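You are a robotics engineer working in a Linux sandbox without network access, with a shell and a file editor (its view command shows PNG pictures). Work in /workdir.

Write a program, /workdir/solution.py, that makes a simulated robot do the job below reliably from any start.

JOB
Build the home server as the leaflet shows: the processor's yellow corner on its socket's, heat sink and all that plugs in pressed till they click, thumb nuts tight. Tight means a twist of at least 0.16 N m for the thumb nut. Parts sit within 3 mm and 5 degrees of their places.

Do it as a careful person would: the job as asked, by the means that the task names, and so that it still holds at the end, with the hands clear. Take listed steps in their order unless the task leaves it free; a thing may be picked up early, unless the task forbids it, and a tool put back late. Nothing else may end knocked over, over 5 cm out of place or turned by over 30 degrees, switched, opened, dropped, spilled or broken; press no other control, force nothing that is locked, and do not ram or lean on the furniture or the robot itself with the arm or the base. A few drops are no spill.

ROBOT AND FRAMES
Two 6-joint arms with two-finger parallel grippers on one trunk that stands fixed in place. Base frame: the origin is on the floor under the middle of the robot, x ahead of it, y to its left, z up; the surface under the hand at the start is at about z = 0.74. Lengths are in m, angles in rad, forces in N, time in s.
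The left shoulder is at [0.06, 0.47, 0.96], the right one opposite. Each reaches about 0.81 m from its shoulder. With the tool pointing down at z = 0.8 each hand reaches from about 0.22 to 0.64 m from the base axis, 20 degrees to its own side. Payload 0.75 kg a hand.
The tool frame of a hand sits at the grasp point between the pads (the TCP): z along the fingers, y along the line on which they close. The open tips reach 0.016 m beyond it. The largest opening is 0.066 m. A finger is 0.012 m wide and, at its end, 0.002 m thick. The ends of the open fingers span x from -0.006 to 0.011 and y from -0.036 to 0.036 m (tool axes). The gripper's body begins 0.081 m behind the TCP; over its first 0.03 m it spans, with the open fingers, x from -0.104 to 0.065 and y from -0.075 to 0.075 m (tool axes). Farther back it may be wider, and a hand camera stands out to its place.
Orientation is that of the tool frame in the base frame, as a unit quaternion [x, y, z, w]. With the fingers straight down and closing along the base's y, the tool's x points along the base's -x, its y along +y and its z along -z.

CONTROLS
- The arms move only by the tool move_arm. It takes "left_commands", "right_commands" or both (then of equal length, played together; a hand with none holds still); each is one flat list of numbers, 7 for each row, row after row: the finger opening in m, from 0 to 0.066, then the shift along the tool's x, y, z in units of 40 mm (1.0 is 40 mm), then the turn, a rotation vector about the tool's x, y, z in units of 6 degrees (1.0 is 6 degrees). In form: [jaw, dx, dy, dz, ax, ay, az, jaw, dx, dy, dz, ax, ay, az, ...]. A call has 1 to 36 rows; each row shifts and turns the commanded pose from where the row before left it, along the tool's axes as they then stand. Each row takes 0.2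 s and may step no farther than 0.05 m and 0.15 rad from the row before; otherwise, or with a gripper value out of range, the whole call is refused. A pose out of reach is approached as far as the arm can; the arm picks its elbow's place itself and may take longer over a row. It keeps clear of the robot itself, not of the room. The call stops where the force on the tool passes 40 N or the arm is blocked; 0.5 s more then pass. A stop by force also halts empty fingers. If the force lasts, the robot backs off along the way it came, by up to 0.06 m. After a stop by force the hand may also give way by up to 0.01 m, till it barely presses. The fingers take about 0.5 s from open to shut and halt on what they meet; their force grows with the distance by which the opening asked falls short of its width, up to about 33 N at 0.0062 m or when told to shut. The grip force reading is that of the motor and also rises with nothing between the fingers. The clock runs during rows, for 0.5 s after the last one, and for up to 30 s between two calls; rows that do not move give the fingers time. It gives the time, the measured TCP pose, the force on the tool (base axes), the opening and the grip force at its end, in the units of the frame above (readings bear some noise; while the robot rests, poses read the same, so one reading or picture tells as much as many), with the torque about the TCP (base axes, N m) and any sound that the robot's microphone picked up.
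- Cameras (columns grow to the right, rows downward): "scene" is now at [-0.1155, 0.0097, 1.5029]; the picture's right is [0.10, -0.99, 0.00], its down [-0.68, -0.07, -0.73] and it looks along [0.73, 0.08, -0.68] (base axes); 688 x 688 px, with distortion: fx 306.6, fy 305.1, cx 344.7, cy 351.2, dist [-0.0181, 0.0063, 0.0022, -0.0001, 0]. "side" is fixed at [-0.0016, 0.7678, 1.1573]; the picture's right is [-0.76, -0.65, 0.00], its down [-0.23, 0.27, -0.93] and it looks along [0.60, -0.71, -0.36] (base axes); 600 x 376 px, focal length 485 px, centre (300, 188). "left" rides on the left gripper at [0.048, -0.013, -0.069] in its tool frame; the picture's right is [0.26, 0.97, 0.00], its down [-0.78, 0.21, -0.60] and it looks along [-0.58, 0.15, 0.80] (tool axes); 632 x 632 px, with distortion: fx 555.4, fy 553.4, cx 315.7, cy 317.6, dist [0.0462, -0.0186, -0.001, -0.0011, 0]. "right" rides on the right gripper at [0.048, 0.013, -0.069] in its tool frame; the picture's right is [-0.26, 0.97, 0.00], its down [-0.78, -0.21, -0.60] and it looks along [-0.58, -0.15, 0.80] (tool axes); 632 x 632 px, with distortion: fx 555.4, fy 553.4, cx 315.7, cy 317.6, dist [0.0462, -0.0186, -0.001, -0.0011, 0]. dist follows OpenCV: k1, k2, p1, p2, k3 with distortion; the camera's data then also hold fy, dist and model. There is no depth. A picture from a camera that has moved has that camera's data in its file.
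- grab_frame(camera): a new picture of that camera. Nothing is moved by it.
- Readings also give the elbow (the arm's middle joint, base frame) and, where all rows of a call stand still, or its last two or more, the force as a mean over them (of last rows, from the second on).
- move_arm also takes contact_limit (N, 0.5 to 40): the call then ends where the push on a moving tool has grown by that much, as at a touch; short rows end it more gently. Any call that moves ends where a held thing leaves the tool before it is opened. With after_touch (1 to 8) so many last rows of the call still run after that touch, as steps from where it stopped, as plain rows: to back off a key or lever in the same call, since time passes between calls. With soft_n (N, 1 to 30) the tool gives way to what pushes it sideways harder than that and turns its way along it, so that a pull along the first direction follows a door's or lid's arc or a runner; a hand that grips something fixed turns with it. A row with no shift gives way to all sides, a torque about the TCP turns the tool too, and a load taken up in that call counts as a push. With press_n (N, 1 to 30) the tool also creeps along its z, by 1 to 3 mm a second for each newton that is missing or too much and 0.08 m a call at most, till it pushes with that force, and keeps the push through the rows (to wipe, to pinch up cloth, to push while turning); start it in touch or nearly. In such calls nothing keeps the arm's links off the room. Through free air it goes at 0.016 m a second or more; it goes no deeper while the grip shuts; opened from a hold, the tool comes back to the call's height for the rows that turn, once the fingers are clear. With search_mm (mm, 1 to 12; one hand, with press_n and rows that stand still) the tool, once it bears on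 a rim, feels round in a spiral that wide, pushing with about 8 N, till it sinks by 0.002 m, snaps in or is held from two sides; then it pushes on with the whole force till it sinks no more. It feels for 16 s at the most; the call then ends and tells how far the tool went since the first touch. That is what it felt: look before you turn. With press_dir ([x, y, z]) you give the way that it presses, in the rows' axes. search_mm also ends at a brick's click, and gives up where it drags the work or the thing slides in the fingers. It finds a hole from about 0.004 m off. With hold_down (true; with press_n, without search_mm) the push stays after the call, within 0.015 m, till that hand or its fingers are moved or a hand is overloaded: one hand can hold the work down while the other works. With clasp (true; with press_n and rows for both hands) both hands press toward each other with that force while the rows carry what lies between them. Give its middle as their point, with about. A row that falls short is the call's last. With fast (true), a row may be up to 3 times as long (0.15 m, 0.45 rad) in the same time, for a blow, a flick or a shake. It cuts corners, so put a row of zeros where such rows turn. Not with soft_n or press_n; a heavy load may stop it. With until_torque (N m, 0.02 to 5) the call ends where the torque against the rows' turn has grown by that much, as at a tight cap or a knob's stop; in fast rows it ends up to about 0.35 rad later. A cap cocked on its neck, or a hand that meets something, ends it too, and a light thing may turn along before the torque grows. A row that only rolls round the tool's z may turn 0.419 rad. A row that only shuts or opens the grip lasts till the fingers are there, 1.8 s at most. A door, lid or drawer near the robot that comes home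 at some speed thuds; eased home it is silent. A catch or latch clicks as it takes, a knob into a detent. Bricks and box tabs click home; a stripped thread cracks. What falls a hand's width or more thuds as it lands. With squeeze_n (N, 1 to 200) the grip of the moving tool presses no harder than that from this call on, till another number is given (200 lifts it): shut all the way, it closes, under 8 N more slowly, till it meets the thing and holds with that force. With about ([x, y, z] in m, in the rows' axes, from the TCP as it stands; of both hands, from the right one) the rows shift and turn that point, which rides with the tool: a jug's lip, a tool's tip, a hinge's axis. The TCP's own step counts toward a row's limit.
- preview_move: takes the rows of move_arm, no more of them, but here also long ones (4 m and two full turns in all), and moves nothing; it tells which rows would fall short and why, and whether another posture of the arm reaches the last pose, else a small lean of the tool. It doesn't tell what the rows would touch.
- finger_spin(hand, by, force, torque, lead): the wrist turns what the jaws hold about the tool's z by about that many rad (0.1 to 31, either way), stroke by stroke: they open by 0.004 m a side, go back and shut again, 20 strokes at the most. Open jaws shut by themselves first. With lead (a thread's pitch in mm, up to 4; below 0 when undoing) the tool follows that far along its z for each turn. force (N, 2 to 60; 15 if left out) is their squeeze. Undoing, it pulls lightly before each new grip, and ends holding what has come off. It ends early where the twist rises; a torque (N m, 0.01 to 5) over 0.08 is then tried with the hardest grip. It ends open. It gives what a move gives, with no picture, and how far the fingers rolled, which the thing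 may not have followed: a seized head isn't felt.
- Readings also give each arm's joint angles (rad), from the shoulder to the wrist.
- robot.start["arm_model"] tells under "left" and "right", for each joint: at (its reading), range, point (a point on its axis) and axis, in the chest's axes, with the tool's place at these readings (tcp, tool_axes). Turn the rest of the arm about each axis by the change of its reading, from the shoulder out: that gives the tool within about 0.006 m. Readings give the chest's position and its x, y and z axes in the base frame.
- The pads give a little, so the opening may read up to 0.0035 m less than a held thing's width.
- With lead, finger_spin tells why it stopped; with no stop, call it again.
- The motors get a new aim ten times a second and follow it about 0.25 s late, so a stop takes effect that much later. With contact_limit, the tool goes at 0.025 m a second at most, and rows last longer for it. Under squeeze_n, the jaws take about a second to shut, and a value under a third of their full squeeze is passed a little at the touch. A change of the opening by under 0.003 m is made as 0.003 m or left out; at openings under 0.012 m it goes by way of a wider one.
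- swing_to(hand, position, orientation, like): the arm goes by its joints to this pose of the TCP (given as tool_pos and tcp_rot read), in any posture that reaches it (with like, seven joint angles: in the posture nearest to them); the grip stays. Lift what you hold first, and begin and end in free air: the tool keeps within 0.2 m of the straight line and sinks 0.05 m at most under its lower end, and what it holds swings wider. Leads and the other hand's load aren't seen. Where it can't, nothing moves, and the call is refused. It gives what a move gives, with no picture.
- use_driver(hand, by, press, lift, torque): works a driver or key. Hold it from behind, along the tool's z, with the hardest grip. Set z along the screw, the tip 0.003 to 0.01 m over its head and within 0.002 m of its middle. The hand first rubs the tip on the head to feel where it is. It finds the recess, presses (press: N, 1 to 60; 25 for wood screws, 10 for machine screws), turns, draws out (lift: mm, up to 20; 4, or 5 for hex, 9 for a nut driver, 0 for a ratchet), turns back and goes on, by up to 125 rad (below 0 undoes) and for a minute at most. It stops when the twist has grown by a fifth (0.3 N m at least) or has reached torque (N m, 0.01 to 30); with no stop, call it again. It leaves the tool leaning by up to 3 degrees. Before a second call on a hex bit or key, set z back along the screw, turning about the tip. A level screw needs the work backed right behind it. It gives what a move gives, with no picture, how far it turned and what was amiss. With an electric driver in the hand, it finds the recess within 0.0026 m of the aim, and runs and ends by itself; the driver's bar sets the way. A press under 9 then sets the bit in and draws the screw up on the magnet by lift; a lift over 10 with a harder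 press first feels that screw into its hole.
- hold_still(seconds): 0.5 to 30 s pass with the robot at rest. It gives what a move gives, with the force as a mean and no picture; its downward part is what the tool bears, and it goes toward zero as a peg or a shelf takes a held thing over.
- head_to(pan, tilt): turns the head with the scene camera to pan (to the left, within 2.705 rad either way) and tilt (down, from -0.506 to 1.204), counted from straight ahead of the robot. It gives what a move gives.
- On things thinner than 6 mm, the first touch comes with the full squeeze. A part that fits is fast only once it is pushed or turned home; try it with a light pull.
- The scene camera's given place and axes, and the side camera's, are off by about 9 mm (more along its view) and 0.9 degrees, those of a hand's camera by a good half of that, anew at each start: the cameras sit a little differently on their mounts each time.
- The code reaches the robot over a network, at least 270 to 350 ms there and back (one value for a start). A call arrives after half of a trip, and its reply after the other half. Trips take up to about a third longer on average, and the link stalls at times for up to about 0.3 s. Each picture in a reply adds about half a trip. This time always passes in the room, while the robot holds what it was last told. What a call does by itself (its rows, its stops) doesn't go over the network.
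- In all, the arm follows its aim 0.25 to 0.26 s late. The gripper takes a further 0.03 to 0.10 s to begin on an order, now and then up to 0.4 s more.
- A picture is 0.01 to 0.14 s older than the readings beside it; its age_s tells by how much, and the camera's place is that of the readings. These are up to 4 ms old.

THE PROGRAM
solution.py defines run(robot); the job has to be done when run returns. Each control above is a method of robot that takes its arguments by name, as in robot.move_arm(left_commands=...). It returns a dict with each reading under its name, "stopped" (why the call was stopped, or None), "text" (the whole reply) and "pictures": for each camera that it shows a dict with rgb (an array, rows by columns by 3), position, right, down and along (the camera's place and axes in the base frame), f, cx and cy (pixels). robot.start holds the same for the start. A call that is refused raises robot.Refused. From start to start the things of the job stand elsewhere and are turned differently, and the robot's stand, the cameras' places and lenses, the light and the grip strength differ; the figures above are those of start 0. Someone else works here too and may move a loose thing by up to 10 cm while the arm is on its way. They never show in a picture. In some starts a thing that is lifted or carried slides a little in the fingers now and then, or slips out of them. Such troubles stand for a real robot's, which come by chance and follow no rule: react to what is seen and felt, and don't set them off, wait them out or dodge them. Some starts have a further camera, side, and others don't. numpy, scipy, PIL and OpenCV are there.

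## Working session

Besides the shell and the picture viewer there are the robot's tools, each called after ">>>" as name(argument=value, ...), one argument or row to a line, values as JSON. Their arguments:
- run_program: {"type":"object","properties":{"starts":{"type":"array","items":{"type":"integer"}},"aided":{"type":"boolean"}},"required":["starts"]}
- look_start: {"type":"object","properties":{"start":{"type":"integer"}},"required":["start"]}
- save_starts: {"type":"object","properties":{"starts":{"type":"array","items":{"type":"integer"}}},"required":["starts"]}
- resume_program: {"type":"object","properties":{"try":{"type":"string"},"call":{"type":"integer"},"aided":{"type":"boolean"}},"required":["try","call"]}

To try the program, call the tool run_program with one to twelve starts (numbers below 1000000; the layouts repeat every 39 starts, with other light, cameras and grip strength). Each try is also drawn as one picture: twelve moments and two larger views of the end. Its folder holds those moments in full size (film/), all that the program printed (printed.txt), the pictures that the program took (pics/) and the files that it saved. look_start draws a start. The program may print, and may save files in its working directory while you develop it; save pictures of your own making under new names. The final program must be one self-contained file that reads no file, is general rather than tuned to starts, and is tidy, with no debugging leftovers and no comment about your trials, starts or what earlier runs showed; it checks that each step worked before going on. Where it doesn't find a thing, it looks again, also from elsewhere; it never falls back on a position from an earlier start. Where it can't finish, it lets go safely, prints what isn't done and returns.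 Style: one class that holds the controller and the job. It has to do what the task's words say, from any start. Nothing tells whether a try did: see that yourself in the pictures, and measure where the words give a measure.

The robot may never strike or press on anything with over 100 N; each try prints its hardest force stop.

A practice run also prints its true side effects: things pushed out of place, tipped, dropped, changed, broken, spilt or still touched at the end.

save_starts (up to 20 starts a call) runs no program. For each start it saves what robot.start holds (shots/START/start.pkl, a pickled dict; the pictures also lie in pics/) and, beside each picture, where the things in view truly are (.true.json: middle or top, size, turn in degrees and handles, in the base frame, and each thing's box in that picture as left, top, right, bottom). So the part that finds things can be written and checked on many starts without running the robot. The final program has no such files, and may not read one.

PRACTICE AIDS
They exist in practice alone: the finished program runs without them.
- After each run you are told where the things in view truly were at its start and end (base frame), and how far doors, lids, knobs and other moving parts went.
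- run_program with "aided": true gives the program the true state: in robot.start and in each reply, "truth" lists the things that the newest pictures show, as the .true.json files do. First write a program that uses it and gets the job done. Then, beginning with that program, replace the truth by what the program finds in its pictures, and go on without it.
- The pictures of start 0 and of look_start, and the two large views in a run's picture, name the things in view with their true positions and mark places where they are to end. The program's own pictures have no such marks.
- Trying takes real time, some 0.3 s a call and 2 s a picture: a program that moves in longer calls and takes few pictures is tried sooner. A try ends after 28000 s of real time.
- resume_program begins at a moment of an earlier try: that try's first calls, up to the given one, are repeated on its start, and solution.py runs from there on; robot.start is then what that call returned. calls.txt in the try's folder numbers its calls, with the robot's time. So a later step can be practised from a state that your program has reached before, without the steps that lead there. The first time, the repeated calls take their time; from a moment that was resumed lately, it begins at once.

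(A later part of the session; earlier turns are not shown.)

```bash
cd /workdir && cat src/40_vision.py
```

```text
# ---------------------------------------------------------------- seeing

def camera_pose(pic):
    u, _, vt = np.linalg.svd(np.c_[pic["right"], pic["down"], pic["along"]])
    return frame(pic["position"], u @ vt)


def pixels(pic, points):
    """Where points, given in the camera's frame, show in its picture."""
    depth = np.maximum(points[..., 2], 1e-3)
    x, y = np.clip(points[..., 0] / depth, -2, 2), np.clip(points[..., 1] / depth, -2, 2)
    k1, k2, p1, p2, k3 = pic.get("dist", np.zeros(5))
    r2 = np.minimum(x * x + y * y, 2.5)
    gain = 1 + r2 * (k1 + r2 * (k2 + r2 * k3))
    u = x * gain + 2 * p1 * x * y + p2 * (r2 + 2 * x * x)
    v = y * gain + p1 * (r2 + 2 * y * y) + 2 * p2 * x * y
    return np.stack([pic["f"] * u + pic["cx"], pic.get("fy", pic["f"]) * v + pic["cy"]], -1)


def sight_lines(pic, uv):
    lens = np.array([[pic["f"], 0, pic["cx"]], [0, pic.get("fy", pic["f"]), pic["cy"]], [0, 0, 1]])
    flat = cv2.undistortPoints(np.asarray(uv, float).reshape(-1, 1, 2), lens,
                               np.asarray(pic.get("dist", np.zeros(5)), float)).reshape(-1, 2)
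    return np.c_[flat, np.ones(len(flat))]


def finger_mask(pic, eye, gap):
    """Is 1 where the fingers show in a hand's picture; eye is the camera's pose in the tool's frame."""
    mask = np.zeros(pic["rgb"].shape[:2], np.uint8)
    for sign, sections in itertools.product(SIGNS, (FINGER[:2], FINGER[1:])):
        corners = [(x, sign * (gap / MM / 2 + t), z) for z, *sizes in sections for x in sizes[:2] for t in sizes[2:]]
        corners = carry(inv(eye), np.array(corners) * MM)
        share = np.linspace(0, 1, 9)[:, None, None, None]
        points = (corners[:, None] * share + corners * (1 - share)).reshape(-1, 3)
        points = points[points[:, 2] > 0.003]
        cv2.fillConvexPoly(mask, cv2.convexHull(pixels(pic, points).astype(np.int32)), 1)
    return mask


def solid(blocks, spacing=2.5):
    """A rigid model of boxes and upright rods, with points along the edges that are to be matched."""
    low, high = bounds(blocks)
    model = {"low": low, "high": high, "round": np.array([b["round"] for b in blocks]),
             "colour": np.array([b["colour"] for b in blocks], float),
             "trust": np.array([b["trust"] for b in blocks], float), "spacing": spacing}
    size = (model["high"] - model["low"]) / MM
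    which, share, along = [], [], []
    for k in np.flatnonzero(model["trust"] > 0):
        if model["round"][k]:
            count = max(10, int(np.pi * size[k, 0] / spacing))
            a = np.arange(count) * 2 * np.pi / count
            for level in (0, 1):
                which.append(np.full(count, k))
                share.append(np.c_[0.5 + 0.5 * np.cos(a), 0.5 + 0.5 * np.sin(a), np.full(count, level)])
                along.append(np.c_[-np.sin(a), np.cos(a), np.zeros(count)])
            continue
        for axis in range(3):
            count = int(size[k, axis] / spacing / (1 + size[k, axis] / 150) + 0.4)
            for corner in ((0, 0), (0, 1), (1, 0), (1, 1)) if count else ():
                row = np.insert(np.tile(np.array(corner, float), (count, 1)), axis,
                                (np.arange(count) + 0.5) / count, 1)
                which.append(np.full(count, k))
                share.append(row)
                along.append(np.tile(np.eye(3)[axis], (count, 1)))
    model["edges"] = [np.concatenate(part) for part in (which, share, along)] if which else None
    return model


def trace(scene, lines):
    """Depth and colour of what the sight lines meet first; scene lists (model, its pose in the camera)."""
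    depth = np.full(len(lines), np.inf)
    colour = np.tile(np.array(TABLE, float), (len(lines), 1))
    for model, pose in scene:
        eye = inv(pose)[:3, 3].astype(np.float32)
        way = (lines @ pose[:3, :3]).astype(np.float32)
        way[np.abs(way) < 1e-7] = 1e-7
        ends = (np.stack([model["low"].min(0), model["high"].max(0)])[:, None] - eye) / way
        some = np.flatnonzero(ends.min(0).max(1) < ends.max(0).min(1))
        if not len(some):
            continue
        way = way[some]
        low, high = (model["low"] - eye).astype(np.float32), (model["high"] - eye).astype(np.float32)
        enter, leave = [], []
        for axis in range(3):
            a, b = low[:, axis] / way[:, axis, None], high[:, axis] / way[:, axis, None]
            enter.append(np.minimum(a, b))
            leave.append(np.maximum(a, b))
        side_in, side_out = np.maximum(enter[0], enter[1]), np.minimum(leave[0], leave[1])
        rods = model["round"]
        if rods.any():
            middle, radius = (low[rods, :2] + high[rods, :2]) / 2, (high[rods, 0] - low[rods, 0]) / 2
            square = (way[:, :2] ** 2).sum(1)[:, None]
            miss = way[:, :1] * middle[:, 1] - way[:, 1:2] * middle[:, 0]
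            room = radius ** 2 * square - miss ** 2
            half, nearest = np.sqrt(np.maximum(room, 0)) / square, way[:, :2] @ middle.T / square
            side_in[:, rods], side_out[:, rods] = np.where(room > 0, nearest - half, np.inf), nearest + half
        first = np.maximum(side_in, enter[2])
        first[(first >= np.minimum(side_out, leave[2])) | (first < 0.005)] = np.inf
        k = first.argmin(1)
        rows = np.arange(len(k))
        front = first[rows, k] < depth[some]
        from_above = (enter[2][rows, k] >= side_in[rows, k]) & (way[:, 2] < 0)
        depth[some[front]] = first[rows, k][front]
        colour[some[front]] = (model["colour"][k] * np.where(from_above, 1.0, 0.62)[:, None])[front]
    return depth, colour


def outline(pic, model, pose, others=(), most=900):
    """The model's edge points that should show, each with its normal and the colour step across it."""
    which, share, along = model["edges"]
    eye = inv(pose)[:3, 3]
    for k in np.flatnonzero(model["round"] & (model["trust"] > 0)):
        size = model["high"][k] - model["low"][k]
        count = int(size[2] / MM / model["spacing"] / 1.5)
        away = eye[:2] - (model["low"][k, :2] + size[:2] / 2)
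        if count and norm(away) > size[0]:
            for side in (-1, 1):
                a = np.arctan2(away[1], away[0]) + side * np.arccos(size[0] / 2 / norm(away))
                rim = np.tile([0.5 + 0.5 * np.cos(a), 0.5 + 0.5 * np.sin(a)], (count, 1))
                which = np.r_[which, np.full(count, k)]
                share = np.r_[share, np.c_[rim, (np.arange(count) + 0.5) / count]]
                along = np.r_[along, np.tile([0.0, 0.0, 1.0], (count, 1))]
    points = model["low"][which] + share * (model["high"] - model["low"])[which]
    seen = carry(pose, points)
    uv = pixels(pic, seen)
    height, width = pic["rgb"].shape[:2]
    keep = (seen[:, 2] > 0.02) & (uv > 4).all(1) & (uv[:, 0] < width - 5) & (uv[:, 1] < height - 5)
    if "hidden" in pic:
        at = np.clip(uv.astype(int), 0, [width - 1, height - 1])
        keep &= pic["hidden"][at[:, 1], at[:, 0]] == 0
    keep = np.flatnonzero(keep)
    if len(keep) > 3 * most:
        keep = keep[np.random.default_rng(0).permutation(len(keep))[:3 * most]]
    which, share, points, seen, uv = which[keep], share[keep], points[keep], seen[keep], uv[keep]
    step = pixels(pic, seen + 1e-4 * along[keep] @ pose[:3, :3].T) - uv
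    normal = np.c_[step[:, 1], -step[:, 0]] / np.maximum(np.linalg.norm(step, axis=1), 1e-9)[:, None]
    line, aside = seen / seen[:, 2:], np.c_[normal / pic["f"], np.zeros(len(uv))]
    scene = [(model, pose), *others]
    depth, colour = trace(scene, np.r_[line - 1.3 * aside, line + 1.3 * aside])
    depth, colour = depth.reshape(2, -1), colour.reshape(2, -1, 3)
    gap = (depth - seen[:, 2]) / seen[:, 2]
    change = colour[1] - colour[0]
    shiny = np.isnan(change[:, 0])
    strength = np.where(shiny, 60, np.linalg.norm(np.nan_to_num(change), axis=1))
    free = trace(scene, line)[0] > seen[:, 2] * 0.994
    good = np.flatnonzero(free & (gap.min(0) > -0.03) & (np.abs(gap).min(0) < 0.05) & (strength > 15))
    return {"points": points[good], "normal": normal[good], "uv": uv[good], "which": which[good],
            "share": share[good], "shiny": shiny[good],
            "change": np.nan_to_num(change[good]) / strength[good, None],
            "weight": model["trust"][which[good]] * np.minimum(strength[good] / 60, 1)}


def smooth(pic, blur):
    """The picture, blurred and brought to a common brightness."""
    key = ("smooth", blur)
    if key not in pic:
        image = cv2.GaussianBlur(pic["rgb"].astype(np.float32), (0, 0), blur)
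        pic[key] = image * (170 / max(float(np.percentile(image[::8, ::8], 92)), 40))
    return pic[key]


def edge_response(steps, edges):
    """How well colour steps (edges by places by 3) agree with those that the model expects."""
    size = np.linalg.norm(steps, axis=-1)
    agree = (steps * edges["change"][:, None]).sum(-1)
    agree = agree - 0.4 * np.sqrt(np.maximum(size ** 2 - agree ** 2, 0))
    return np.maximum(np.where(edges["shiny"][:, None], 0.8 * size, agree), 0)


def candidates(pic, edges, reach, blur):
    """Offsets along each normal at which the picture has a fitting edge, and their worth (0 to 1)."""
    ticks = np.arange(-reach - 2, reach + 3, dtype=np.float32)
    at = (edges["uv"][:, None] + ticks[None, :, None] * edges["normal"][:, None]).astype(np.float32)
    tangent = (edges["normal"][:, None, ::-1] * [1, -1]).astype(np.float32)
    image = smooth(pic, blur)
    values = sum(cv2.remap(image, at + k * tangent, None, cv2.INTER_LINEAR, borderMode=cv2.BORDER_REPLICATE)
                 for k in (-1.5, 0, 1.5)) / 3
    response = edge_response((values[:, 2:] - values[:, :-2]) / 2, edges)
    before, here, after = response[:, :-2], response[:, 1:-1], response[:, 2:]
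    peak = (here > before) & (here >= after)
    offset = ticks[2:-2] + np.where(peak, (after - before) / np.maximum(4 * here - 2 * before - 2 * after, 1e-6), 0)
    return offset, peak * here ** 2 / (here ** 2 + (4.0 / max(blur, 1)) ** 2)


def pixel_rates(pic, pose, edges):
    """How far each edge point moves along its normal for a small twist of the model in its own frame."""
    seen = carry(pose, edges["points"])
    n = edges["normal"] * pic["f"] / seen[:, 2:]
    push = np.c_[n, -(n * seen[:, :2]).sum(1) / seen[:, 2]] @ pose[:3, :3]
    return np.c_[push, np.cross(edges["points"], push)]


def fit(pic, model, pose, doubt, others=(), reaches=(8, 4, 2)):
    """Draws a model onto the picture's edges from a guess whose errors have the covariance doubt.

    Gives the pose in the camera, the information that the picture holds on it, and the share of edges found."""
    guess, belief = pose, np.linalg.inv(doubt)
    found = {"pose": pose, "info": np.zeros((6, 6)), "share": 0.0, "count": 0}
    for reach in reaches:
        edges = outline(pic, model, pose, others)
        if len(edges["uv"]) < 8:
            return found
        offset, worth = candidates(pic, edges, reach + 1, 0.8 if reach < 6 else 1.3)
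        rates = pixel_rates(pic, pose, edges)
        drift, move = untwist(inv(guess) @ pose), np.zeros(6)
        for spread in np.geomspace(max(reach / 2, 0.7), max(reach / 6, 0.6), 6):
            near = worth * np.exp(-0.5 * ((offset - (rates @ move)[:, None]) / spread) ** 2)
            total = near.sum(1)
            aim = (near * offset).sum(1) / np.maximum(total, 1e-9)
            weight = edges["weight"] * total / (total + 0.25) / (1.5 * spread) ** 2
            info = rates.T @ (weight[:, None] * rates)
            move = np.linalg.solve(info + belief, rates.T @ (weight * aim) - belief @ drift)
        pose = pose @ twist(move)
        hit = (worth * (np.abs(offset - (rates @ move)[:, None]) < 1.2)).max(1)
        found = {"pose": pose, "info": info, "count": float(hit @ edges["weight"]), "edges": edges, "hit": hit,
                 "share": float(hit @ edges["weight"] / edges["weight"].sum())}
    return found


def gradients(pic, blur):
    key = ("gradients", blur)
    if key not in pic:
        image = smooth(pic, blur)
        pic[key] = np.stack([cv2.Sobel(image, -1, *order, ksize=3) / 8 for order in ((1, 0), (0, 1))], 2)
    return pic[key]


def agreement(pic, edges, uv, blur):
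    """The share of edges found with the edge points put at uv (edges by guesses by 2), for each guess."""
    height, width = pic["rgb"].shape[:2]
    at = np.clip(np.rint(uv).astype(np.int32), 0, [width - 1, height - 1])
    both = gradients(pic, blur)[at[..., 1], at[..., 0]]
    normal = edges["normal"].astype(np.float32)[:, None, :, None]
    across = both[:, :, 0] * normal[:, :, 0] + both[:, :, 1] * normal[:, :, 1]
    lengthwise = both[:, :, 0] * normal[:, :, 1] - both[:, :, 1] * normal[:, :, 0]
    response = np.maximum(edge_response(across, edges) - 0.7 * np.linalg.norm(lengthwise, axis=-1), 0)
    return edges["weight"] @ (response / (response + 8.0 / blur)) / edges["weight"].sum()


def seek(pic, model, pose, doubt, others=(), tries=2500, keep=3):
    """Like fit, for a guess that may be many pixels off: tries poses drawn from the doubt and fits the best."""
    edges = outline(pic, model, pose, others)
    if len(edges["uv"]) < 8:
        return fit(pic, model, pose, doubt, others)
    random = np.random.default_rng(1)
    few = random.permutation(len(edges["uv"]))[:140]
    edges = {key: value[few] for key, value in edges.items()}
    root = np.linalg.cholesky(doubt)
    base = pixels(pic, carry(pose, edges["points"]))
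    rates = np.stack([pixels(pic, carry(pose @ twist(0.05 * column), edges["points"])) - base
                      for column in root.T], 1) / 0.05
    spread = np.sqrt((rates ** 2).sum(1).mean())
    if spread < 2.5:
        return fit(pic, model, pose, doubt, others)
    draws, shrink = random.standard_normal((tries, 6)) * 1.15, 1.0
    draws[0] = 0
    for blur in [b for b in (6.0, 3.5) if b < spread / 2.5] + [2.0]:
        score = agreement(pic, edges, base[:, None] + np.einsum("gk,ekc->egc", draws, rates), blur)
        best = draws[np.argsort(0.002 * (draws ** 2).sum(1) - score)[:25]]
        shrink = min(shrink * 0.6, 1.5 * blur / spread)
        draws = np.repeat(best, tries // 50, 0) + shrink * random.standard_normal((25 * (tries // 50), 6))
        draws[:25] = best
    starts = []
    for draw in best:
        if len(starts) < keep and all(np.abs(np.einsum("k,ekc->ec", draw - s, rates)).mean() > 2.5 for s in starts):
            starts.append(draw)
    fits = [fit(pic, model, pose @ twist(root @ draw), doubt, others, (8, 3)) for draw in starts]
    winner = max(fits, key=lambda found: found["share"])
    return fit(pic, model, winner["pose"], doubt, others, (3, 2))
```

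```bash
cd /workdir && cat src/50_class.py
```

```text
# ---------------------------------------------------------------- the controller and the job

SLACK = np.array([0.007, 0.014, 0.012, 0.003, 0.001, 0.006])
FICKLE = np.array([0.001, 0.002, 0.003])
SAG = np.array([0.0, -0.012, 0.0, 0.0, 0.0, 0.0])
STEADY = np.array([0.0006, 0.0008, 0.001, 0.001, 0.0005, 0.002])
OPEN = 0.066


class Trouble(Exception):
    """A step did not work out."""


class ServerBuilder:
    """Keeps a joint estimate of the arms' errors and of all the things' poses, and does the job by it."""

    def __init__(self, robot):
        self.robot = robot
        start = robot.start
        self.chain = {side: chain_of(start["arm_model"][side], np.array(start["chest position"])) for side in SIDES}
        self.angles, self.gap, self.force = {}, {}, {}
        self.note(start)
        self.trend = {side: np.zeros(6) for side in SIDES}
        self.slack = {side: SLACK.copy() for side in SIDES}
        self.aim = {side: self.angles[side] + SAG for side in SIDES}
        self.jaw = {side: OPEN for side in SIDES}
        self.held = {side: None for side in SIDES}
        self.mounts = {side: [inv(self.tool_read(side)) @ camera_pose(start["pictures"][side])] for side in SIDES}
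        names = [f"{side} {what}" for side in SIDES for what in ("joints", "play", "camera")]
        names += ["scene camera", *SHAPES]
        self.index = {name: slice(6 * k, 6 * k + 6) for k, name in enumerate(names)}
        self.cov = np.zeros((6 * len(names), 6 * len(names)))
        self.value, self.parent = {}, {}
        for side in SIDES:
            self.believe(f"{side} joints", np.zeros(6), np.eye(6) * (1.8 * DEG) ** 2)
            self.believe(f"{side} play", np.zeros(6), np.eye(6) * 0.0006 ** 2)
            self.believe(f"{side} camera", self.mounts[side][0], spread_of((5, 5, 5, 0.6, 0.6, 0.6)), side)
        self.nested, self.fitted = set(), set()
        self.cache = {}

    # ------------------------------------------------------------ what is known

    def believe(self, name, value, doubt, parent=None):
        """Starts anew on one entry of the estimate."""
        at = self.index[name]
        self.value[name], self.parent[name] = value, parent
        self.cov[at, :] = self.cov[:, at] = 0
        self.cov[at, at] = doubt

    def loosen(self, name, doubt):
        self.cov[self.index[name], self.index[name]] += doubt

    def true_angles(self, side):
        return self.angles[side] + self.value[f"{side} joints"] + self.value[f"{side} play"]

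    def tool_read(self, side):
        return forward(self.chain[side], self.angles[side])

    def where(self, name):
        """The pose of a hand, a camera or a thing in the base frame."""
        if name is None:
            return np.eye(4)
        if name in SIDES:
            return forward(self.chain[name], self.true_angles(name))
        return self.where(self.parent[name]) @ self.value[name]

    def rates(self, name):
        """How that pose twists, in its own frame, with the estimate's errors."""
        rates = np.zeros((6, len(self.cov)))
        if name in SIDES:
            own = np.kron(np.eye(2), self.where(name)[:3, :3].T) @ jacobian(self.chain[name], self.true_angles(name))
            rates[:, self.index[f"{name} joints"]] = rates[:, self.index[f"{name} play"]] = own
        elif name is not None:
            rates = adjoint(inv(self.value[name])) @ self.rates(self.parent[name])
            rates[:, self.index[name]] += np.eye(6)
        return rates

    def relative(self, name, base):
        pose = inv(self.where(base)) @ self.where(name)
        return pose, self.rates(name) - adjoint(inv(pose)) @ self.rates(base)

    def rests_on(self, name, parent, doubt):
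        """Notes that a thing, where it now is, has passed to another support."""
        pose, rates = self.relative(name, parent)
        at, shared = self.index[name], rates @ self.cov
        self.cov[at, :], self.cov[:, at] = shared, shared.T
        self.cov[at, at] = shared @ rates.T + doubt
        self.value[name], self.parent[name] = pose, parent
        self.nested.discard(name)

    def things(self):
        return [name for name in SHAPES if name in self.value]

    def model(self, name):
        """A thing's edge model, with the parts that sit in their places on it."""
        riders = tuple((part, part in self.fitted) for part in PARTS
                       if part in self.nested and self.parent[part] == name)
        if (name, riders) not in self.cache:
            blocks = list(SHAPES[name])
            for part, fitted in riders:
                blocks += moved(SHAPES[part], PARTS[part]["seat" if fitted else "home"])
            self.cache[name, riders] = solid(blocks, 1.2 if name in PARTS else 2.5)
        return self.cache[name, riders]

    def obstacles(self, ignore=()):
        """Points on all the things that stand about."""
        clouds = []
        for name in self.things():
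            if name not in ignore and self.parent[name] not in SIDES:
                if name not in self.cache:
                    self.cache[name] = skin(SHAPES[name])
                clouds.append(carry(self.where(name), self.cache[name]))
        return np.concatenate(clouds) if clouds else np.zeros((0, 3))

    # ------------------------------------------------------------ looking

    def look(self, camera):
        pic = dict(self.robot.grab_frame(camera=camera)["pictures"][camera])
        pic["camera"] = f"{camera} camera"
        if camera == "scene":
            self.believe("scene camera", camera_pose(pic), spread_of((7, 7, 12, 0.8, 0.8, 0.8)))
            return pic
        self.mounts[camera].append(inv(self.tool_read(camera)) @ camera_pose(pic))
        first = self.mounts[camera][0]
        mount = first @ twist(np.median([untwist(inv(first) @ other) for other in self.mounts[camera]], 0))
        self.angles[camera] = self.refined(camera, (camera_pose(pic) @ inv(mount))[:3, 3])
        blur = self.cov[self.index[pic["camera"]], self.index[pic["camera"]]][:3, :3].trace() ** 0.5
        size = 2 * int(7 + 3 * blur / MM) + 1
        pic["hidden"] = cv2.dilate(finger_mask(pic, self.value[pic["camera"]], self.gap[camera]),
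                                   cv2.getStructuringElement(cv2.MORPH_ELLIPSE, (size, size)))
        return pic

    def surroundings(self, pic, name):
        """The models of all else that may hide a thing or stand behind it, with their poses in the camera."""
        camera = inv(self.where(pic["camera"]))
        others = [(self.model(other), camera @ self.where(other)) for other in self.things()
                  if other != name and other not in self.nested and other != "clear cover"]
        if name in self.nested:
            self.nested.remove(name)
            others = self.surroundings(pic, name)
            self.nested.add(name)
            return others
        return others + [(solid(hand_blocks(side, self.gap[side])), camera @ self.where(side))
                         for side in SIDES if pic["camera"] != f"{side} camera"]

    def match(self, pic, name, extra=0.0):
        """Fits a thing's model to a picture, starting from the estimate; extra widens the search."""
        pose, rates = self.relative(name, pic["camera"])
        to_thing = adjoint(inv(pose))
        noise = to_thing @ spread_of((0.12, 0.12, 0.2, 0.03, 0.03, 0.03)) @ to_thing.T + spread_of((0.1,) * 3 + (0.03,) * 3)
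        doubt = rates @ self.cov @ rates.T + noise + extra
        found = seek(pic, self.model(name), pose, doubt, self.surroundings(pic, name))
        return {**found, "name": name, "extra": extra, "doubt": doubt, "rates": rates,
                "move": untwist(inv(pose) @ found["pose"])}

    def accept(self, found):
        """Takes a fit into the estimate."""
        self.loosen(found["name"], found["extra"])
        belief = np.linalg.inv(found["doubt"])
        gain = self.cov @ found["rates"].T @ belief
        left = np.linalg.inv(belief + found["info"])
        self.cov -= gain @ (found["doubt"] - left) @ gain.T
        self.cov = (self.cov + self.cov.T) / 2
        step = gain @ found["move"]
        for name, value in self.value.items():
            part = step[self.index[name]]
            self.value[name] = value @ twist(part) if value.ndim == 2 else value + part

    def see(self, pic, name, widths=(0.0,), least=0.4):
        """Looks for a thing near where it is thought to be, ever more widely; tells whether it was there."""
        for extra in widths:
            found = self.match(pic, name, extra)
            if found["share"] >= least and found["count"] >= 12:
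                self.accept(found)
                return True
        return False

    # ------------------------------------------------------------ moving

    def refined(self, side, place):
        """The joint readings, which are coarse, mended to agree with the tool's place as read."""
        rates = jacobian(self.chain[side], self.angles[side])[:3]
        miss = place - self.tool_read(side)[:3, 3]
        return self.angles[side] + rates.T @ np.linalg.solve(rates @ rates.T + 0.04 ** 2 * np.eye(3), miss)

    def note(self, reply):
        for side in SIDES:
            self.angles[side] = np.array(reply[f"{side}_joint angles"])[JOINTS]
            self.angles[side] = self.refined(side, np.array(reply[f"{side}_tool_pos"]))
            self.gap[side] = reply[f"{side}_finger_gap"]
            self.force[side] = np.array(reply[f"{side}_force"])

    def call(self, control, **arguments):
        before = dict(self.angles)
        reply = getattr(self.robot, control)(**arguments)
        self.note(reply)
        for side in SIDES:
            travel = norm(self.angles[side] - before[side])
            self.believe(f"{side} play", np.zeros(6), np.eye(6) * 0.0006 ** 2)
            self.loosen(f"{side} joints", np.eye(6) * min(travel, 1.0) * 0.0003 ** 2)
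        return reply

    def solve(self, side, pose):
        """The readings at which the tool truly is at pose, or None."""
        angles = inverse(self.chain[side], pose)
        return None if angles is None else angles - self.value[f"{side} joints"]

    def play(self, aims, step=0.035, still=1, **options):
        """Leads the arms' commands through lists of joint angles, in rows of at most step (m)."""
        tracks = {side: [self.aim[side]] for side in aims}
        for stage in zip(*aims.values()):
            count = 1
            for side, aim in zip(aims, stage):
                span = tracks[side][-1] + np.linspace(0, 1, 4)[:, None] * (aim - tracks[side][-1])
                moves = [apart(b, a) for a, b in itertools.pairwise(forward(self.chain[side], q) for q in span)]
                longest = max(max(norm(move[:3]) / step, norm(move[3:]) / min(0.125, 6 * step)) for move in moves)
                count = max(count, int(3 * longest) + 1)
            for side, aim in zip(aims, stage):
                tracks[side] += list(np.linspace(tracks[side][-1], aim, count + 1)[1:])
        rows = {}
        for side, track in tracks.items():
            track += track[-1:] * still
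            poses = [forward(self.chain[side], angles) for angles in track]
            rows[side] = [np.r_[self.jaw[side], untwist(inv(a) @ b) / ([0.04] * 3 + [6 * DEG] * 3)]
                          for a, b in itertools.pairwise(poses)]
        total = len(rows[side])
        for first in range(0, total, 36):
            reply = self.call("move_arm", **options, **{f"{side}_commands": np.ravel(part[first:first + 36]).tolist()
                                                        for side, part in rows.items()})
            for side, track in tracks.items():
                self.aim[side] = track[min(first + 36, total)]
                if reply["stopped"]:
                    self.aim[side] = self.angles[side] + SAG
            if reply["stopped"]:
                break
        return reply

    def aims_for(self, side, postures):
        """Commands that bring the joints to these readings in turn, in spite of their friction."""
        aims, last = [], self.angles[side]
        for posture in postures:
            moving = np.abs(posture - last) > STEADY
            self.trend[side] = np.where(moving, np.sign(posture - last), self.trend[side])
            last = np.where(moving, posture, last)
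            aims.append(last + SAG + self.trend[side] * self.slack[side] / 2)
        return aims

    def drive(self, postures, free=True, **options):
        """Moves the arms through lists of readings; free says that they end touching nothing."""
        reply = self.play({side: self.aims_for(side, path) for side, path in postures.items()}, **options)
        if free and not reply["stopped"]:
            for side in postures:
                self.aim[side] = self.angles[side] + SAG + self.trend[side] * self.slack[side] / 2
        return reply

    def straight(self, side, goal, start=None):
        """The readings along a straight line to goal, or None."""
        start = self.where(side) if start is None else start
        count = int(max(norm(apart(goal, start)[:3]) / 0.012, norm(apart(goal, start)[3:]) / 0.1)) + 1
        path = [self.solve(side, between(start, goal, k / count)) for k in range(1, count + 1)]
        return None if any(angles is None for angles in path) else path

    def glide(self, side, goal, step=0.015, **options):
        path = self.straight(side, goal)
        if path is None:
            raise Trouble(f"the {side} hand cannot reach that far")
        return self.drive({side: path}, step=step, **options)

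    def settle(self, side, goal, point=(0, 0, 0), within=0.5 * MM, height=1.5 * MM, tries=6):
        """Brings a point of the tool over its place at the pose goal, sparing the joints that stick the most."""
        scale = np.array([within, within, height, 1.4 * DEG, 1.4 * DEG, within / 0.04])
        for _ in range(tries):
            tool = self.where(side)
            miss = apart(goal @ frame(point), tool @ frame(point)) / scale
            if norm(miss) < 1.2:
                return
            rates = adjoint(frame(-tool[:3, :3] @ point)) @ jacobian(self.chain[side], self.true_angles(side))
            rates /= scale[:, None]
            options = []
            for big in itertools.product((0, 1), repeat=3):
                used = np.r_[big, 1, 1, 1]
                step = np.linalg.solve((rates * used).T @ (rates * used) + 30 * np.eye(6), (rates * used).T @ miss)
                risk = big * FICKLE * np.where(step[:3] * self.trend[side][:3] < 0, 1, 0.4)
                options.append((norm(miss - rates @ step) ** 2 + ((rates[:, :3] * risk) ** 2).sum(), step))
            step = min(options, key=lambda option: option[0])[1]
            posture, trend = self.angles[side] + step, self.trend[side]
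            self.drive({side: [posture]}, step=0.012, still=2)
            beyond = np.where(trend * self.trend[side] < 0, (self.angles[side] - posture) * self.trend[side], 0)
            self.slack[side] = np.clip(self.slack[side] - 0.4 * np.clip(beyond, -0.004, 0.006), 0, 2.5 * SLACK + 0.004)
            self.aim[side] = self.angles[side] + SAG + self.trend[side] * self.slack[side] / 2

    def set_jaw(self, side, opening, **options):
        self.jaw[side] = float(np.clip(opening, 0, OPEN))
        return self.call("move_arm", **{f"{side}_commands": [self.jaw[side], 0, 0, 0, 0, 0, 0]}, **options)

    def clearance(self, side, points, gap=None):
        """A function that gives the room round the hand and what it holds, at a pose of the tool."""
        hand = bounds(hand_blocks(side, max(self.gap[side], self.jaw[side]) if gap is None else gap))
        load = self.held[side]
        if load is None:
            return lambda pose: room_around(hand, pose, points)
        boxes, grasp = bounds(SHAPES[load]), self.value[load]
        return lambda pose: min(room_around(hand, pose, points), room_around(boxes, pose @ grasp, points))

    def lifted(self, side, pose, height):
        """Readings that raise the tool from pose to height, drawing it towards its shoulder where they must."""
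        inward = self.chain[side]["point"][1] - pose[:3, 3]
        inward *= [1, 1, 0] / np.hypot(*inward[:2])
        path, drawn = [], 0.0
        for rise in np.arange(height - pose[2, 3], 0, -0.03)[::-1]:
            while drawn < 0.2:
                angles = self.solve(side, shifted(pose, UP * rise + inward * drawn))
                if angles is not None:
                    path.append(angles)
                    break
                drawn += 0.005
        return path

    def travel(self, side, goal):
        """Takes the tool to a pose in free air, over whatever stands in between."""
        end = self.solve(side, goal)
        if end is None:
            raise Trouble(f"the {side} hand cannot reach that far")
        other = SIDES[1 - SIDES.index(side)]
        points = np.r_[self.obstacles(), carry(self.where(other), skin(hand_blocks(other, OPEN), 15))]
        room, start = self.clearance(side, points), self.where(side)
        needed = room(start), room(goal)
        routes = []
        for height in (0, *np.arange(min(start[2, 3], goal[2, 3]) + 0.03, TABLE_Z + 0.36, 0.03)):
            route = self.lifted(side, start, height) + self.lifted(side, goal, height)[::-1] + [end]
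            worst = 0.0
            for a, b in itertools.pairwise([self.angles[side], *route]):
                for angles in np.linspace(a, b, int(np.abs((b - a) * [1, 1, 1, 0.5, 0.5, 0.25]).max() / 0.03) + 2)[1:]:
                    pose = forward(self.chain[side], angles + self.value[f"{side} joints"])
                    wanted = min(0.025, *(least - 0.002 + 0.25 * norm(pose[:3, 3] - near[:3, 3])
                                          for least, near in zip(needed, (start, goal))))
                    worst = min(worst, room(pose) - wanted)
            routes.append((worst, route))
            if worst == 0:
                break
        route = max(routes, key=lambda option: option[0])[1]
        last = route[-2] if len(route) > 1 else self.angles[side]
        route.insert(-1, end + (last - end) * min(1, 0.03 / max(norm(last - end), 1e-6)))
        reply = self.drive({side: route}, step=0.025 if self.held[side] else 0.04, still=2)
        if reply["stopped"]:
            raise Trouble(f"the {side} hand was stopped on its way")

    def view_of(self, side, target, distance, heading, tilt):
        """The tool's pose at which its camera has target in the clear upper part of its picture."""
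        axes = rot("z", heading) @ rot("y", -tilt) @ DOWN
        eye = self.value[f"{side} camera"]
        return frame(target - axes @ carry(eye, np.array([0, -0.28, 0.96]) * distance), axes)

    def vantage(self, side, target, distance, heading=None, tilt=0.0):
        """Takes a hand to where its camera sees target, as nearly from the asked direction as it can."""
        away = target - self.chain[side]["point"][1]
        heading = np.arctan2(away[1], away[0]) if heading is None else heading
        room = self.clearance(side, self.obstacles())
        ways = itertools.product(np.arange(-180, 180, 15) * DEG, np.arange(-10, 51, 10) * DEG, (1, 1.2, 1.45))
        for turn, lean, farther in sorted(ways, key=lambda w: abs(w[0]) + 2 * abs(w[1] - tilt) + 2 * w[2]):
            pose = self.view_of(side, target, distance * farther, heading + turn, lean)
            angles = self.solve(side, pose)
            if angles is not None and ease_of(self.chain[side], angles) > 0.15 and room(pose) >= 0.03:
                self.travel(side, pose)
                return True
        return False
```

```bash
cd /workdir && cat src/60_parts.py devtail.py e2.py build.py tools.py
```

```text
    # ------------------------------------------------------------ taking and fitting a part

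    def seat(self, name, turn=0.0):
        return self.where("chassis") @ frame(np.array(PARTS[name]["seat"]) * MM, rot("z", turn))

    def merit(self, side, pose, rises, room):
        """How well the tool can go straight down to pose from these heights above it; below 0 if it cannot."""
        postures = [self.solve(side, raised(pose, rise)) for rise in rises]
        if any(angles is None for angles in postures):
            return -9.0
        ease = min(ease_of(self.chain[side], angles) for angles in postures)
        space = min(room(raised(pose, rise)) for rise in rises)
        return min(ease, 0.6) + min(space, 0.012) / 0.012 if space > 0.002 else space / 0.004 - 1.5

    def choose_grip(self, side, name):
        part = PARTS[name]
        points = self.obstacles(ignore=(name,))
        if part["kind"] == "processor":
            points = points[points[:, 2] > TABLE_Z + 0.027]
        entry = (part["mouth"] - part["seat"][2]) * MM
        options = []
        for grip, width, cost in grips_of(name):
            room = self.clearance(side, points, width + 0.009)
            merits = (self.merit(side, self.where(name) @ grip, (0, 0.02, 0.04), room),
                      self.merit(side, self.seat(name) @ grip, (0, entry / 2, entry + 0.012), room))
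            options.append((min(merits) + 0.2 * max(merits) - cost, min(merits), grip, width))
        return max(options, key=lambda option: option[0])[1:]

    def pick(self, side, name, grip, width):
        self.jaw[side] = width + 0.011
        above = PARTS[name]["size"][2] * MM - carry(grip, (0.003, 0, 0.016))[2]
        self.travel(side, raised(self.where(name) @ grip, above + 0.02))
        pic = self.look(side)
        self.see(pic, self.parent[name])
        self.see(pic, name)
        goal = self.where(name) @ grip
        self.settle(side, raised(goal, above + 0.005), within=1.2 * MM, height=3 * MM)
        self.glide(side, goal)
        self.settle(side, goal, within=0.9 * MM, height=0.7 * MM if name == "processor" else 1.5 * MM)
        self.set_jaw(side, 0)
        self.take(side, name, grip)
        self.glide(side, raised(self.where(side), 0.028), step=0.008)

    def take(self, side, name, grip):
        """Notes a part as held: the pads centre and square it, but leave it free to slide between them."""
        error = untwist(inv(self.where(side)) @ self.where(name) @ grip) * [1, 0, 1, 0, 1, 0]
        self.believe(name, twist(error) @ inv(grip), 0, side)
        self.loosen(name, self.play_in_hand(name, (1, 0.3, 1, 0.4, 1, 0.6)))
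        self.nested.discard(name)
        self.held[side] = name

    def play_in_hand(self, name, sigmas):
        to_part = adjoint(inv(self.value[name]))
        return to_part @ spread_of(sigmas) @ to_part.T

    def tool_for(self, name, rise, turn=0.0):
        """The tool's pose that has the held part this high over its seat."""
        return raised(self.seat(name, turn), rise) @ inv(self.value[name])

    def line_up(self, side, name):
        entry = (PARTS[name]["mouth"] - PARTS[name]["seat"][2]) * MM
        self.travel(side, self.tool_for(name, entry + 0.012))
        for rise, slide in ((0.005, 2), (0.002, 0.5)):
            pic = self.look(side)
            self.see(pic, "chassis")
            self.see(pic, name, [self.play_in_hand(name, (slide, 0.05, slide, 0.05, slide, 0.05))])
            self.settle(side, self.tool_for(name, entry + rise), self.value[name][:3, 3], within=rise / 5)

import pickle, time, sys, traceback
sys.path.insert(0,'/workdir')
np.set_printoptions(suppress=True,precision=1,linewidth=200)
def mm(v): return np.array2string(np.asarray(v)/UNITS[:len(v)],precision=1,floatmode='fixed').replace('\n','')
class Spy:
    def __init__(s,r): s.r=r; s.start=r.start; s.Refused=r.Refused; s.n=0; s.truth=r.start.get('truth'); s.log=[]; s.t=0
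    def __getattr__(s,k):
        f=getattr(s.r,k)
        def g(**a):
            s.n+=1; r=f(**a)
            if r.get('truth'): s.truth=r['truth']
            if 't' in r: s.t=r['t']
            s.last={x:y for x,y in r.items() if x not in('pictures','truth')}
            s.log.append((k,a,s.last))
            known=('stopped','text','t','truth','pictures','taken','chest position','chest axes','head pan, tilt')
            odd={x:y for x,y in r.items() if x not in known and not x.endswith(('_tool_pos','_tcp_rot','_force','_moment','_finger_gap','_joint angles','_elbow','mean force')) and 'joints allow' not in x}
            if odd or r.get('stopped'): print('   !call',s.n,k,r.get('stopped') and r['stopped'][:110],odd)
            return r
        return g
class Dev(ServerBuilder):
    verbose=True; keep=True
    def __init__(s,robot):
        s.np=0; s.t0=time.time(); s.pic=None
        super().__init__(Spy(robot))
    def say(s,*a): print('[%d t%.0f r%.0f]'%(s.robot.n,s.robot.t,time.time()-s.t0),*a)
    def state(s): return {k:v for k,v in s.__dict__.items() if k not in('robot','cache','pic','t0')}
    def look(s,camera):
        pic=super().look(camera); s.np+=1; pic['n']=s.np
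        pic['show']=(255*(pic['rgb']/255.)**0.65).astype(np.uint8)
        if s.keep: pickle.dump(({k:v for k,v in pic.items() if k not in('show',)},s.state(),s.robot.truth),open('p%03d.pkl'%s.np,'wb'))
        cv2.imwrite('o%03d.jpg'%s.np,pic['show'][:,:,::-1])
        return pic
    def match(s,pic,name,extra=0.0):
        f=super().match(pic,name,extra)
        if s.verbose: s.say(' pic',pic['n'],pic['camera'][:5],name,'share %.2f count %d'%(f['share'],f['count']),'move',mm(f['move']),'sd',mm(np.sqrt(np.diag(np.linalg.inv(np.linalg.inv(f['doubt'])+f['info'])))))
        if 'edges' in f:
            for (u,v),h in zip(pixels(pic,carry(f['pose'],f['edges']['points'])),f['hit']): cv2.circle(pic['show'],(int(u*16),int(v*16)),12,(0,255,255) if h>0.4 else (255,0,0),-1,cv2.LINE_AA,4)
            cv2.imwrite('o%03d.jpg'%pic['n'],pic['show'][:,:,::-1])
        return f
    def settle(s,side,goal,*a,**k):
        n=s.robot.n; e=apart(goal,s.where(side)); r=super().settle(side,goal,*a,**k)
        if s.verbose: s.say(' settle',s.robot.n-n,mm(e),'->',mm(apart(goal,s.where(side))))
        return r
    def true(s,name,truth=None):
        return [t for t in (truth or s.robot.start['truth']) if t['name']==name]
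    def cheat(s):
        T=s.robot.start['truth']; c=s.true('server chassis')[0]; flat=spread_of((6,6,1.5,0.05,0.05,2))
        s.believe('chassis',lying(*c['centre'][:2],c['yaw']*DEG),flat)
        c=s.true('processor')[0]; s.believe('parts tray',lying(*c['centre'][:2],c['yaw']*DEG)@frame((-0.085,-0.005,0)),flat)
        P=np.array(sorted([t['centre'][:2] for t in s.true('spacer tube')],key=lambda p:-p[1]))
        c=s.true('clear cover')[0]
        s.believe('cover tray',lying(*c['centre'][:2],(wrap(c['yaw']*DEG+np.pi/2,np.pi)-np.pi/2))@frame((0,0.04,0)),flat)
        for n,p in PARTS.items():
            s.believe(n,frame(np.array(p['home'])*MM),spread_of((.4,.4,.2,.2,.2,.4)),p['on'])
            if n!='clear cover': s.nested.add(n)
    def calib(s):
        for side in SIDES:
            sd=np.sqrt(np.diag(s.cov)); print(side,'joints',s.value[side+' joints']/DEG,'sd',np.round(sd[s.index[side+' joints']]/DEG,2).tolist(),'eye',mm(s.value[side+' camera'][:3,3]),'sd',mm(sd[s.index[side+' camera']]))
    def end(s): pickle.dump(s.robot.log,open('log.pkl','wb')); s.say('end')
def run(robot):
    d=Dev(robot)
    try: experiment(d)
    except Exception: traceback.print_exc(file=sys.stdout)
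    d.end()
def _rel(s,name): return mm(untwist(inv(s.seat(name))@s.where(name)))
Dev.rel=_rel
def _st(s,side,tag,name=None): s.say(tag,'F',s.force[side],'gap %.1f'%(s.gap[side]*1000),s.rel(name) if name else '')
Dev.st=_st
def _warm(d,right=True):
    d.cheat()
    for side,y in(('right',-0.36),('left',0.36)): d.travel(side,frame((0.36,y,1.05),DOWN))
    for side,views in (('right',[('cover tray',0.33,60,0),('cover tray',0.25,-60,0),('cover tray',0.25,20,35),('chassis',0.25,60,20)]),
                       ('left',[('parts tray',0.33,-20,0),('parts tray',0.25,80,0),('parts tray',0.25,-110,0),('parts tray',0.25,-30,35),('chassis',0.28,-45,5)])):
        for name,dist,h,t in views:
            if d.vantage(side,d.where(name)[:3,3]+UP*0.03,dist,h*DEG,t*DEG): d.see(d.look(side),name)
        d.travel(side,frame((0.36,0.36*(1 if side=='left' else -1),1.05),DOWN))
    d.calib()
Dev.warm=_warm
def _truth(s,name):
    T=s.robot.truth or []; ch=[t for t in T if t['name']=='server chassis']
    key={'first memory module':'memory module','second memory module':'memory module'}.get(name,name)
    for t in T:
        if t['name']==key or (key.startswith(t['name'])): print('   truth',t['name'],t['centre'],t['yaw'],t['tilt'],'in chassis',mm(carry(inv(lying(*ch[0]['centre'][:2],ch[0]['yaw']*DEG)),t['centre'])) if ch else '')
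Dev.tr=_truth
def experiment(d):
    d.warm()
    d.vantage('right',d.where('chassis')[:3,3]+UP*0.05,0.33,80*DEG,25*DEG)
    side='left'
    for name in list(PARTS)[:4]:
        m,grip,w=d.choose_grip(side,name); d.say('==',name,'merit %.2f'%m,'grip',mm(grip[:3,3]),grip[:3,2],grip[:3,0])
        d.pick(side,name,grip,w); d.st(side,'picked')
        d.line_up(side,name); d.st(side,'lined',name)
        p=d.look('right'); d.see(p,'chassis'); d.match(p,name,spread_of((2,2,2,1,1,1)))
        entry=(PARTS[name]["mouth"] - PARTS[name]["seat"][2]) * MM
        for h in (max(entry-0.004,0.001),0.002,-0.002):
            d.glide(side,d.tool_for(name,h),step=0.005,free=False); d.st(side,'down %.3f'%h,name)
        if name!='processor':
            for n in (8,16,24,30):
                r=d.play({side:[d.aim[side]]},still=4,press_n=n,press_dir=(d.where(side)[:3,:3].T@-UP).tolist()); d.st(side,'press %d'%n,name)
                if n==8: print(r['text'])
            d.aim[side]=d.angles[side]+SAG
        d.set_jaw(side,w+0.008); d.st(side,'open',name)
        d.held[side]=None; d.believe(name,frame(np.array(PARTS[name]['seat'])*MM),spread_of((1,1,2,1,1,1)),'chassis')
        d.glide(side,raised(d.where(side),0.04))
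        for c in('left','right'):
            p=d.look(c); d.see(p,'chassis'); d.see(p,name); d.st(side,'seen',name)
        d.tr(name)
    print(d.slack)
import sys,glob
s=''.join(open(f).read() for f in sorted(glob.glob('/workdir/src/*.py')))
open('/workdir/core.py','w').write(s)
if len(sys.argv)>1 and sys.argv[1]!='final':
    s+='\n\n'+open('/workdir/devtail.py').read()+'\n\n'+open('/workdir/'+sys.argv[1]).read()
if len(sys.argv)>1: open('/workdir/solution.py','w').write(s); compile(s,'solution.py','exec')
import numpy as np, cv2, json, pickle, glob, os
def load(png):
    p=json.load(open(png[:-4]+'.json'))
    p['rgb']=cv2.imread(png)[:,:,::-1].copy()
    return p
def camT(p):
    Rm=np.c_[p['right'],p['down'],p['along']]
    u,_,vt=np.linalg.svd(Rm)
    T=np.eye(4); T[:3,:3]=u@vt; T[:3,3]=p['position']; return T
def proj(p,P,T=None):
    T=camT(p) if T is None else T
    Q=(np.asarray(P,float)-T[:3,3])@T[:3,:3]
    x=Q[...,0]/Q[...,2]; y=Q[...,1]/Q[...,2]
    k1,k2,p1,p2,k3=p.get('dist',[0]*5)
    r2=x*x+y*y; s=1+r2*(k1+r2*(k2+r2*k3))
    xd=x*s+2*p1*x*y+p2*(r2+2*x*x); yd=y*s+p1*(r2+2*y*y)+2*p2*x*y
    return np.stack([p['f']*xd+p['cx'],p.get('fy',p['f'])*yd+p['cy']],-1)
def rays(p,uv):
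    K=np.array([[p['f'],0,p['cx']],[0,p.get('fy',p['f']),p['cy']],[0,0,1]])
    n=cv2.undistortPoints(np.asarray(uv,float).reshape(-1,1,2),K,np.array(p.get('dist',[0]*5),float)).reshape(-1,2)
    return np.c_[n,np.ones(len(n))]
def onplane(p,uv,z,T=None):
    T=camT(p) if T is None else T
    d=rays(p,uv)@T[:3,:3].T
    return T[:3,3]+d*((z-T[2,3])/d[:,2])[:,None]
def top(p,z,x0,x1,y0,y1,res,T=None):
    xs=np.arange(x1,x0,-res); ys=np.arange(y1,y0,-res)
    X,Y=np.meshgrid(xs,ys,indexing='ij')
    uv=proj(p,np.stack([X,Y,np.full_like(X,z)],-1),T).astype(np.float32)
    return cv2.remap(p['rgb'],uv[...,0],uv[...,1],cv2.INTER_CUBIC)
def save(name,rgb): cv2.imwrite('/workdir/v/'+name+'.png',np.ascontiguousarray(rgb[:,:,::-1]))
def grid(ims,n):
    h=max(i.shape[0] for i in ims); w=max(i.shape[1] for i in ims)
    ims=[np.pad(i,((0,h-i.shape[0]),(0,w-i.shape[1]),(0,0))) for i in ims]
    while len(ims)%n: ims.append(np.zeros_like(ims[0]))
    return np.vstack([np.hstack(ims[i:i+n]) for i in range(0,len(ims),n)])
def pk(run,n): return pickle.load(open(glob.glob(f'/workdir/runs/{run:03d}_*/p{n:03d}.pkl')[0],'rb'))
def lab(im,t):
    im=im.copy(); cv2.putText(im,str(t),(5,22),0,0.7,(255,255,0),2); return im
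def bright(im,g=0.7): return (255*(im/255.)**g).astype(np.uint8)
def crop(im,x,y,w,h,k,g=0.5):
    c=cv2.resize(bright(im[y:y+h,x:x+w],g),None,fx=k,fy=k,interpolation=cv2.INTER_CUBIC)
    for u in range((x+19)//20*20,x+w,20): cv2.putText(c,str(u),(int((u-x+.5)*k),10),0,0.35,(255,255,0)); cv2.line(c,(int((u-x+.5)*k),0),(int((u-x+.5)*k),14),(255,255,0))
    for v in range((y+19)//20*20,y+h,20): cv2.putText(c,str(v),(0,int((v-y+.5)*k)),0,0.35,(255,255,0)); cv2.line(c,(0,int((v-y+.5)*k)),(14,int((v-y+.5)*k)),(255,255,0))
    return c
def plan(p,T,z,x0,x1,y0,y1,res=0.25,g=0.6,step=10):
    """view of plane z (mm, body frame; T = camera in body) with a mm grid"""
    xs=np.arange(x0,x1,res); ys=np.arange(y1,y0,-res)
    X,Y=np.meshgrid(xs,ys)
    uv=proj(p,np.stack([X,Y,np.full_like(X,z)],-1)/1000,T).astype(np.float32)
    im=bright(cv2.remap(p['rgb'],uv[...,0],uv[...,1],cv2.INTER_CUBIC),g)
    for x in range(int(np.ceil(x0/step))*step,int(x1),step):
        u=int(round((x-x0)/res)); cv2.putText(im,str(x),(u-8,10),0,0.33,(255,255,0))
        for y in range(int(np.ceil(y0/step))*step,int(y1),step):
            v=int(round((y1-y)/res)); cv2.drawMarker(im,(u,v),(255,0,0),0,3)
    for y in range(int(np.ceil(y0/step))*step,int(y1),step): cv2.putText(im,str(y),(0,int(round((y1-y)/res))+3),0,0.33,(255,255,0))
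    return im
```

```bash
cd /workdir && ls; ls runs; ls start0/pics; ls v | tail -20; cat start0/pics/000_scene.true.json 2>/dev/null | head -c 1500; ls shots/7 shots/7/pics
```

```text
Ts4.pkl
__pycache__
a10.py
a11.py
a12.py
a7.pkl
a7.py
a8.pkl
a8.py
a9.py
build.py
cal35.pkl
ch.pkl
core.py
dev.py
devtail.py
e1.py
e2.py
m1.py
m2.py
m3.py
m4.py
m5.py
old
pics
runs
shots
solution.py
src
start0
t1.py
tools.py
tr.pkl
v
003_start0
004_start35
005_start35
006_start35
007_start35
008_start7
009_start7
000_left.json
000_left.png
000_right.json
000_right.png
000_scene.json
000_scene.png
000_side.json
000_side.png
m.png
m2.png
m3.png
shots/7:
pics
start.pkl

shots/7/pics:
000_left.json
000_left.png
000_left.true.json
000_right.json
000_right.png
000_right.true.json
000_scene.json
000_scene.png
000_scene.true.json
000_side.json
000_side.png
000_side.true.json
```

>>> look_start(
  start=7,
)

```text
t: 0.0
left_tool_pos: [0.3009, 0.3987, 1.0779]
left_tcp_rot: [0.0, 1.0, 0.002, -0.008]
left_force: [1.2, 0.5, -0.3]
left_moment: [-0.01, 0.03, -0.01]
left_finger_gap: 0.0659
left_grip_force: 0.0
left_joint angles: [0.288, -0.344, 0.0, 1.864, 0.0, 1.639, 0.286]
left_elbow: [0.0171, 0.4832, 1.262]
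right_tool_pos: [0.2835, 0.0377, 0.9548]
right_tcp_rot: [-0.005, 1.0, -0.011, -0.005]
right_force: [0.0, 0.2, -0.2]
right_moment: [0.03, -0.01, -0.01]
right_finger_gap: 0.0659
right_grip_force: 0.0
right_joint angles: [1.155, 0.834, 0.0, 0.614, 0.002, 1.719, 1.147]
right_elbow: [0.166, -0.23, 1.118]
chest position: [-0.0001, 0.0001, 0.96]
chest axes: [[1.0, -0.0004, 0.0], [0.0004, 1.0, 0.0], [0.0, 0.0, 1.0]]
head pan, tilt: [0.129, 0.826]
pictures: runs/010_start7/pics/000_scene.png, runs/010_start7/pics/000_right.png, runs/010_start7/pics/000_left.png, runs/010_start7/pics/000_side.png
```

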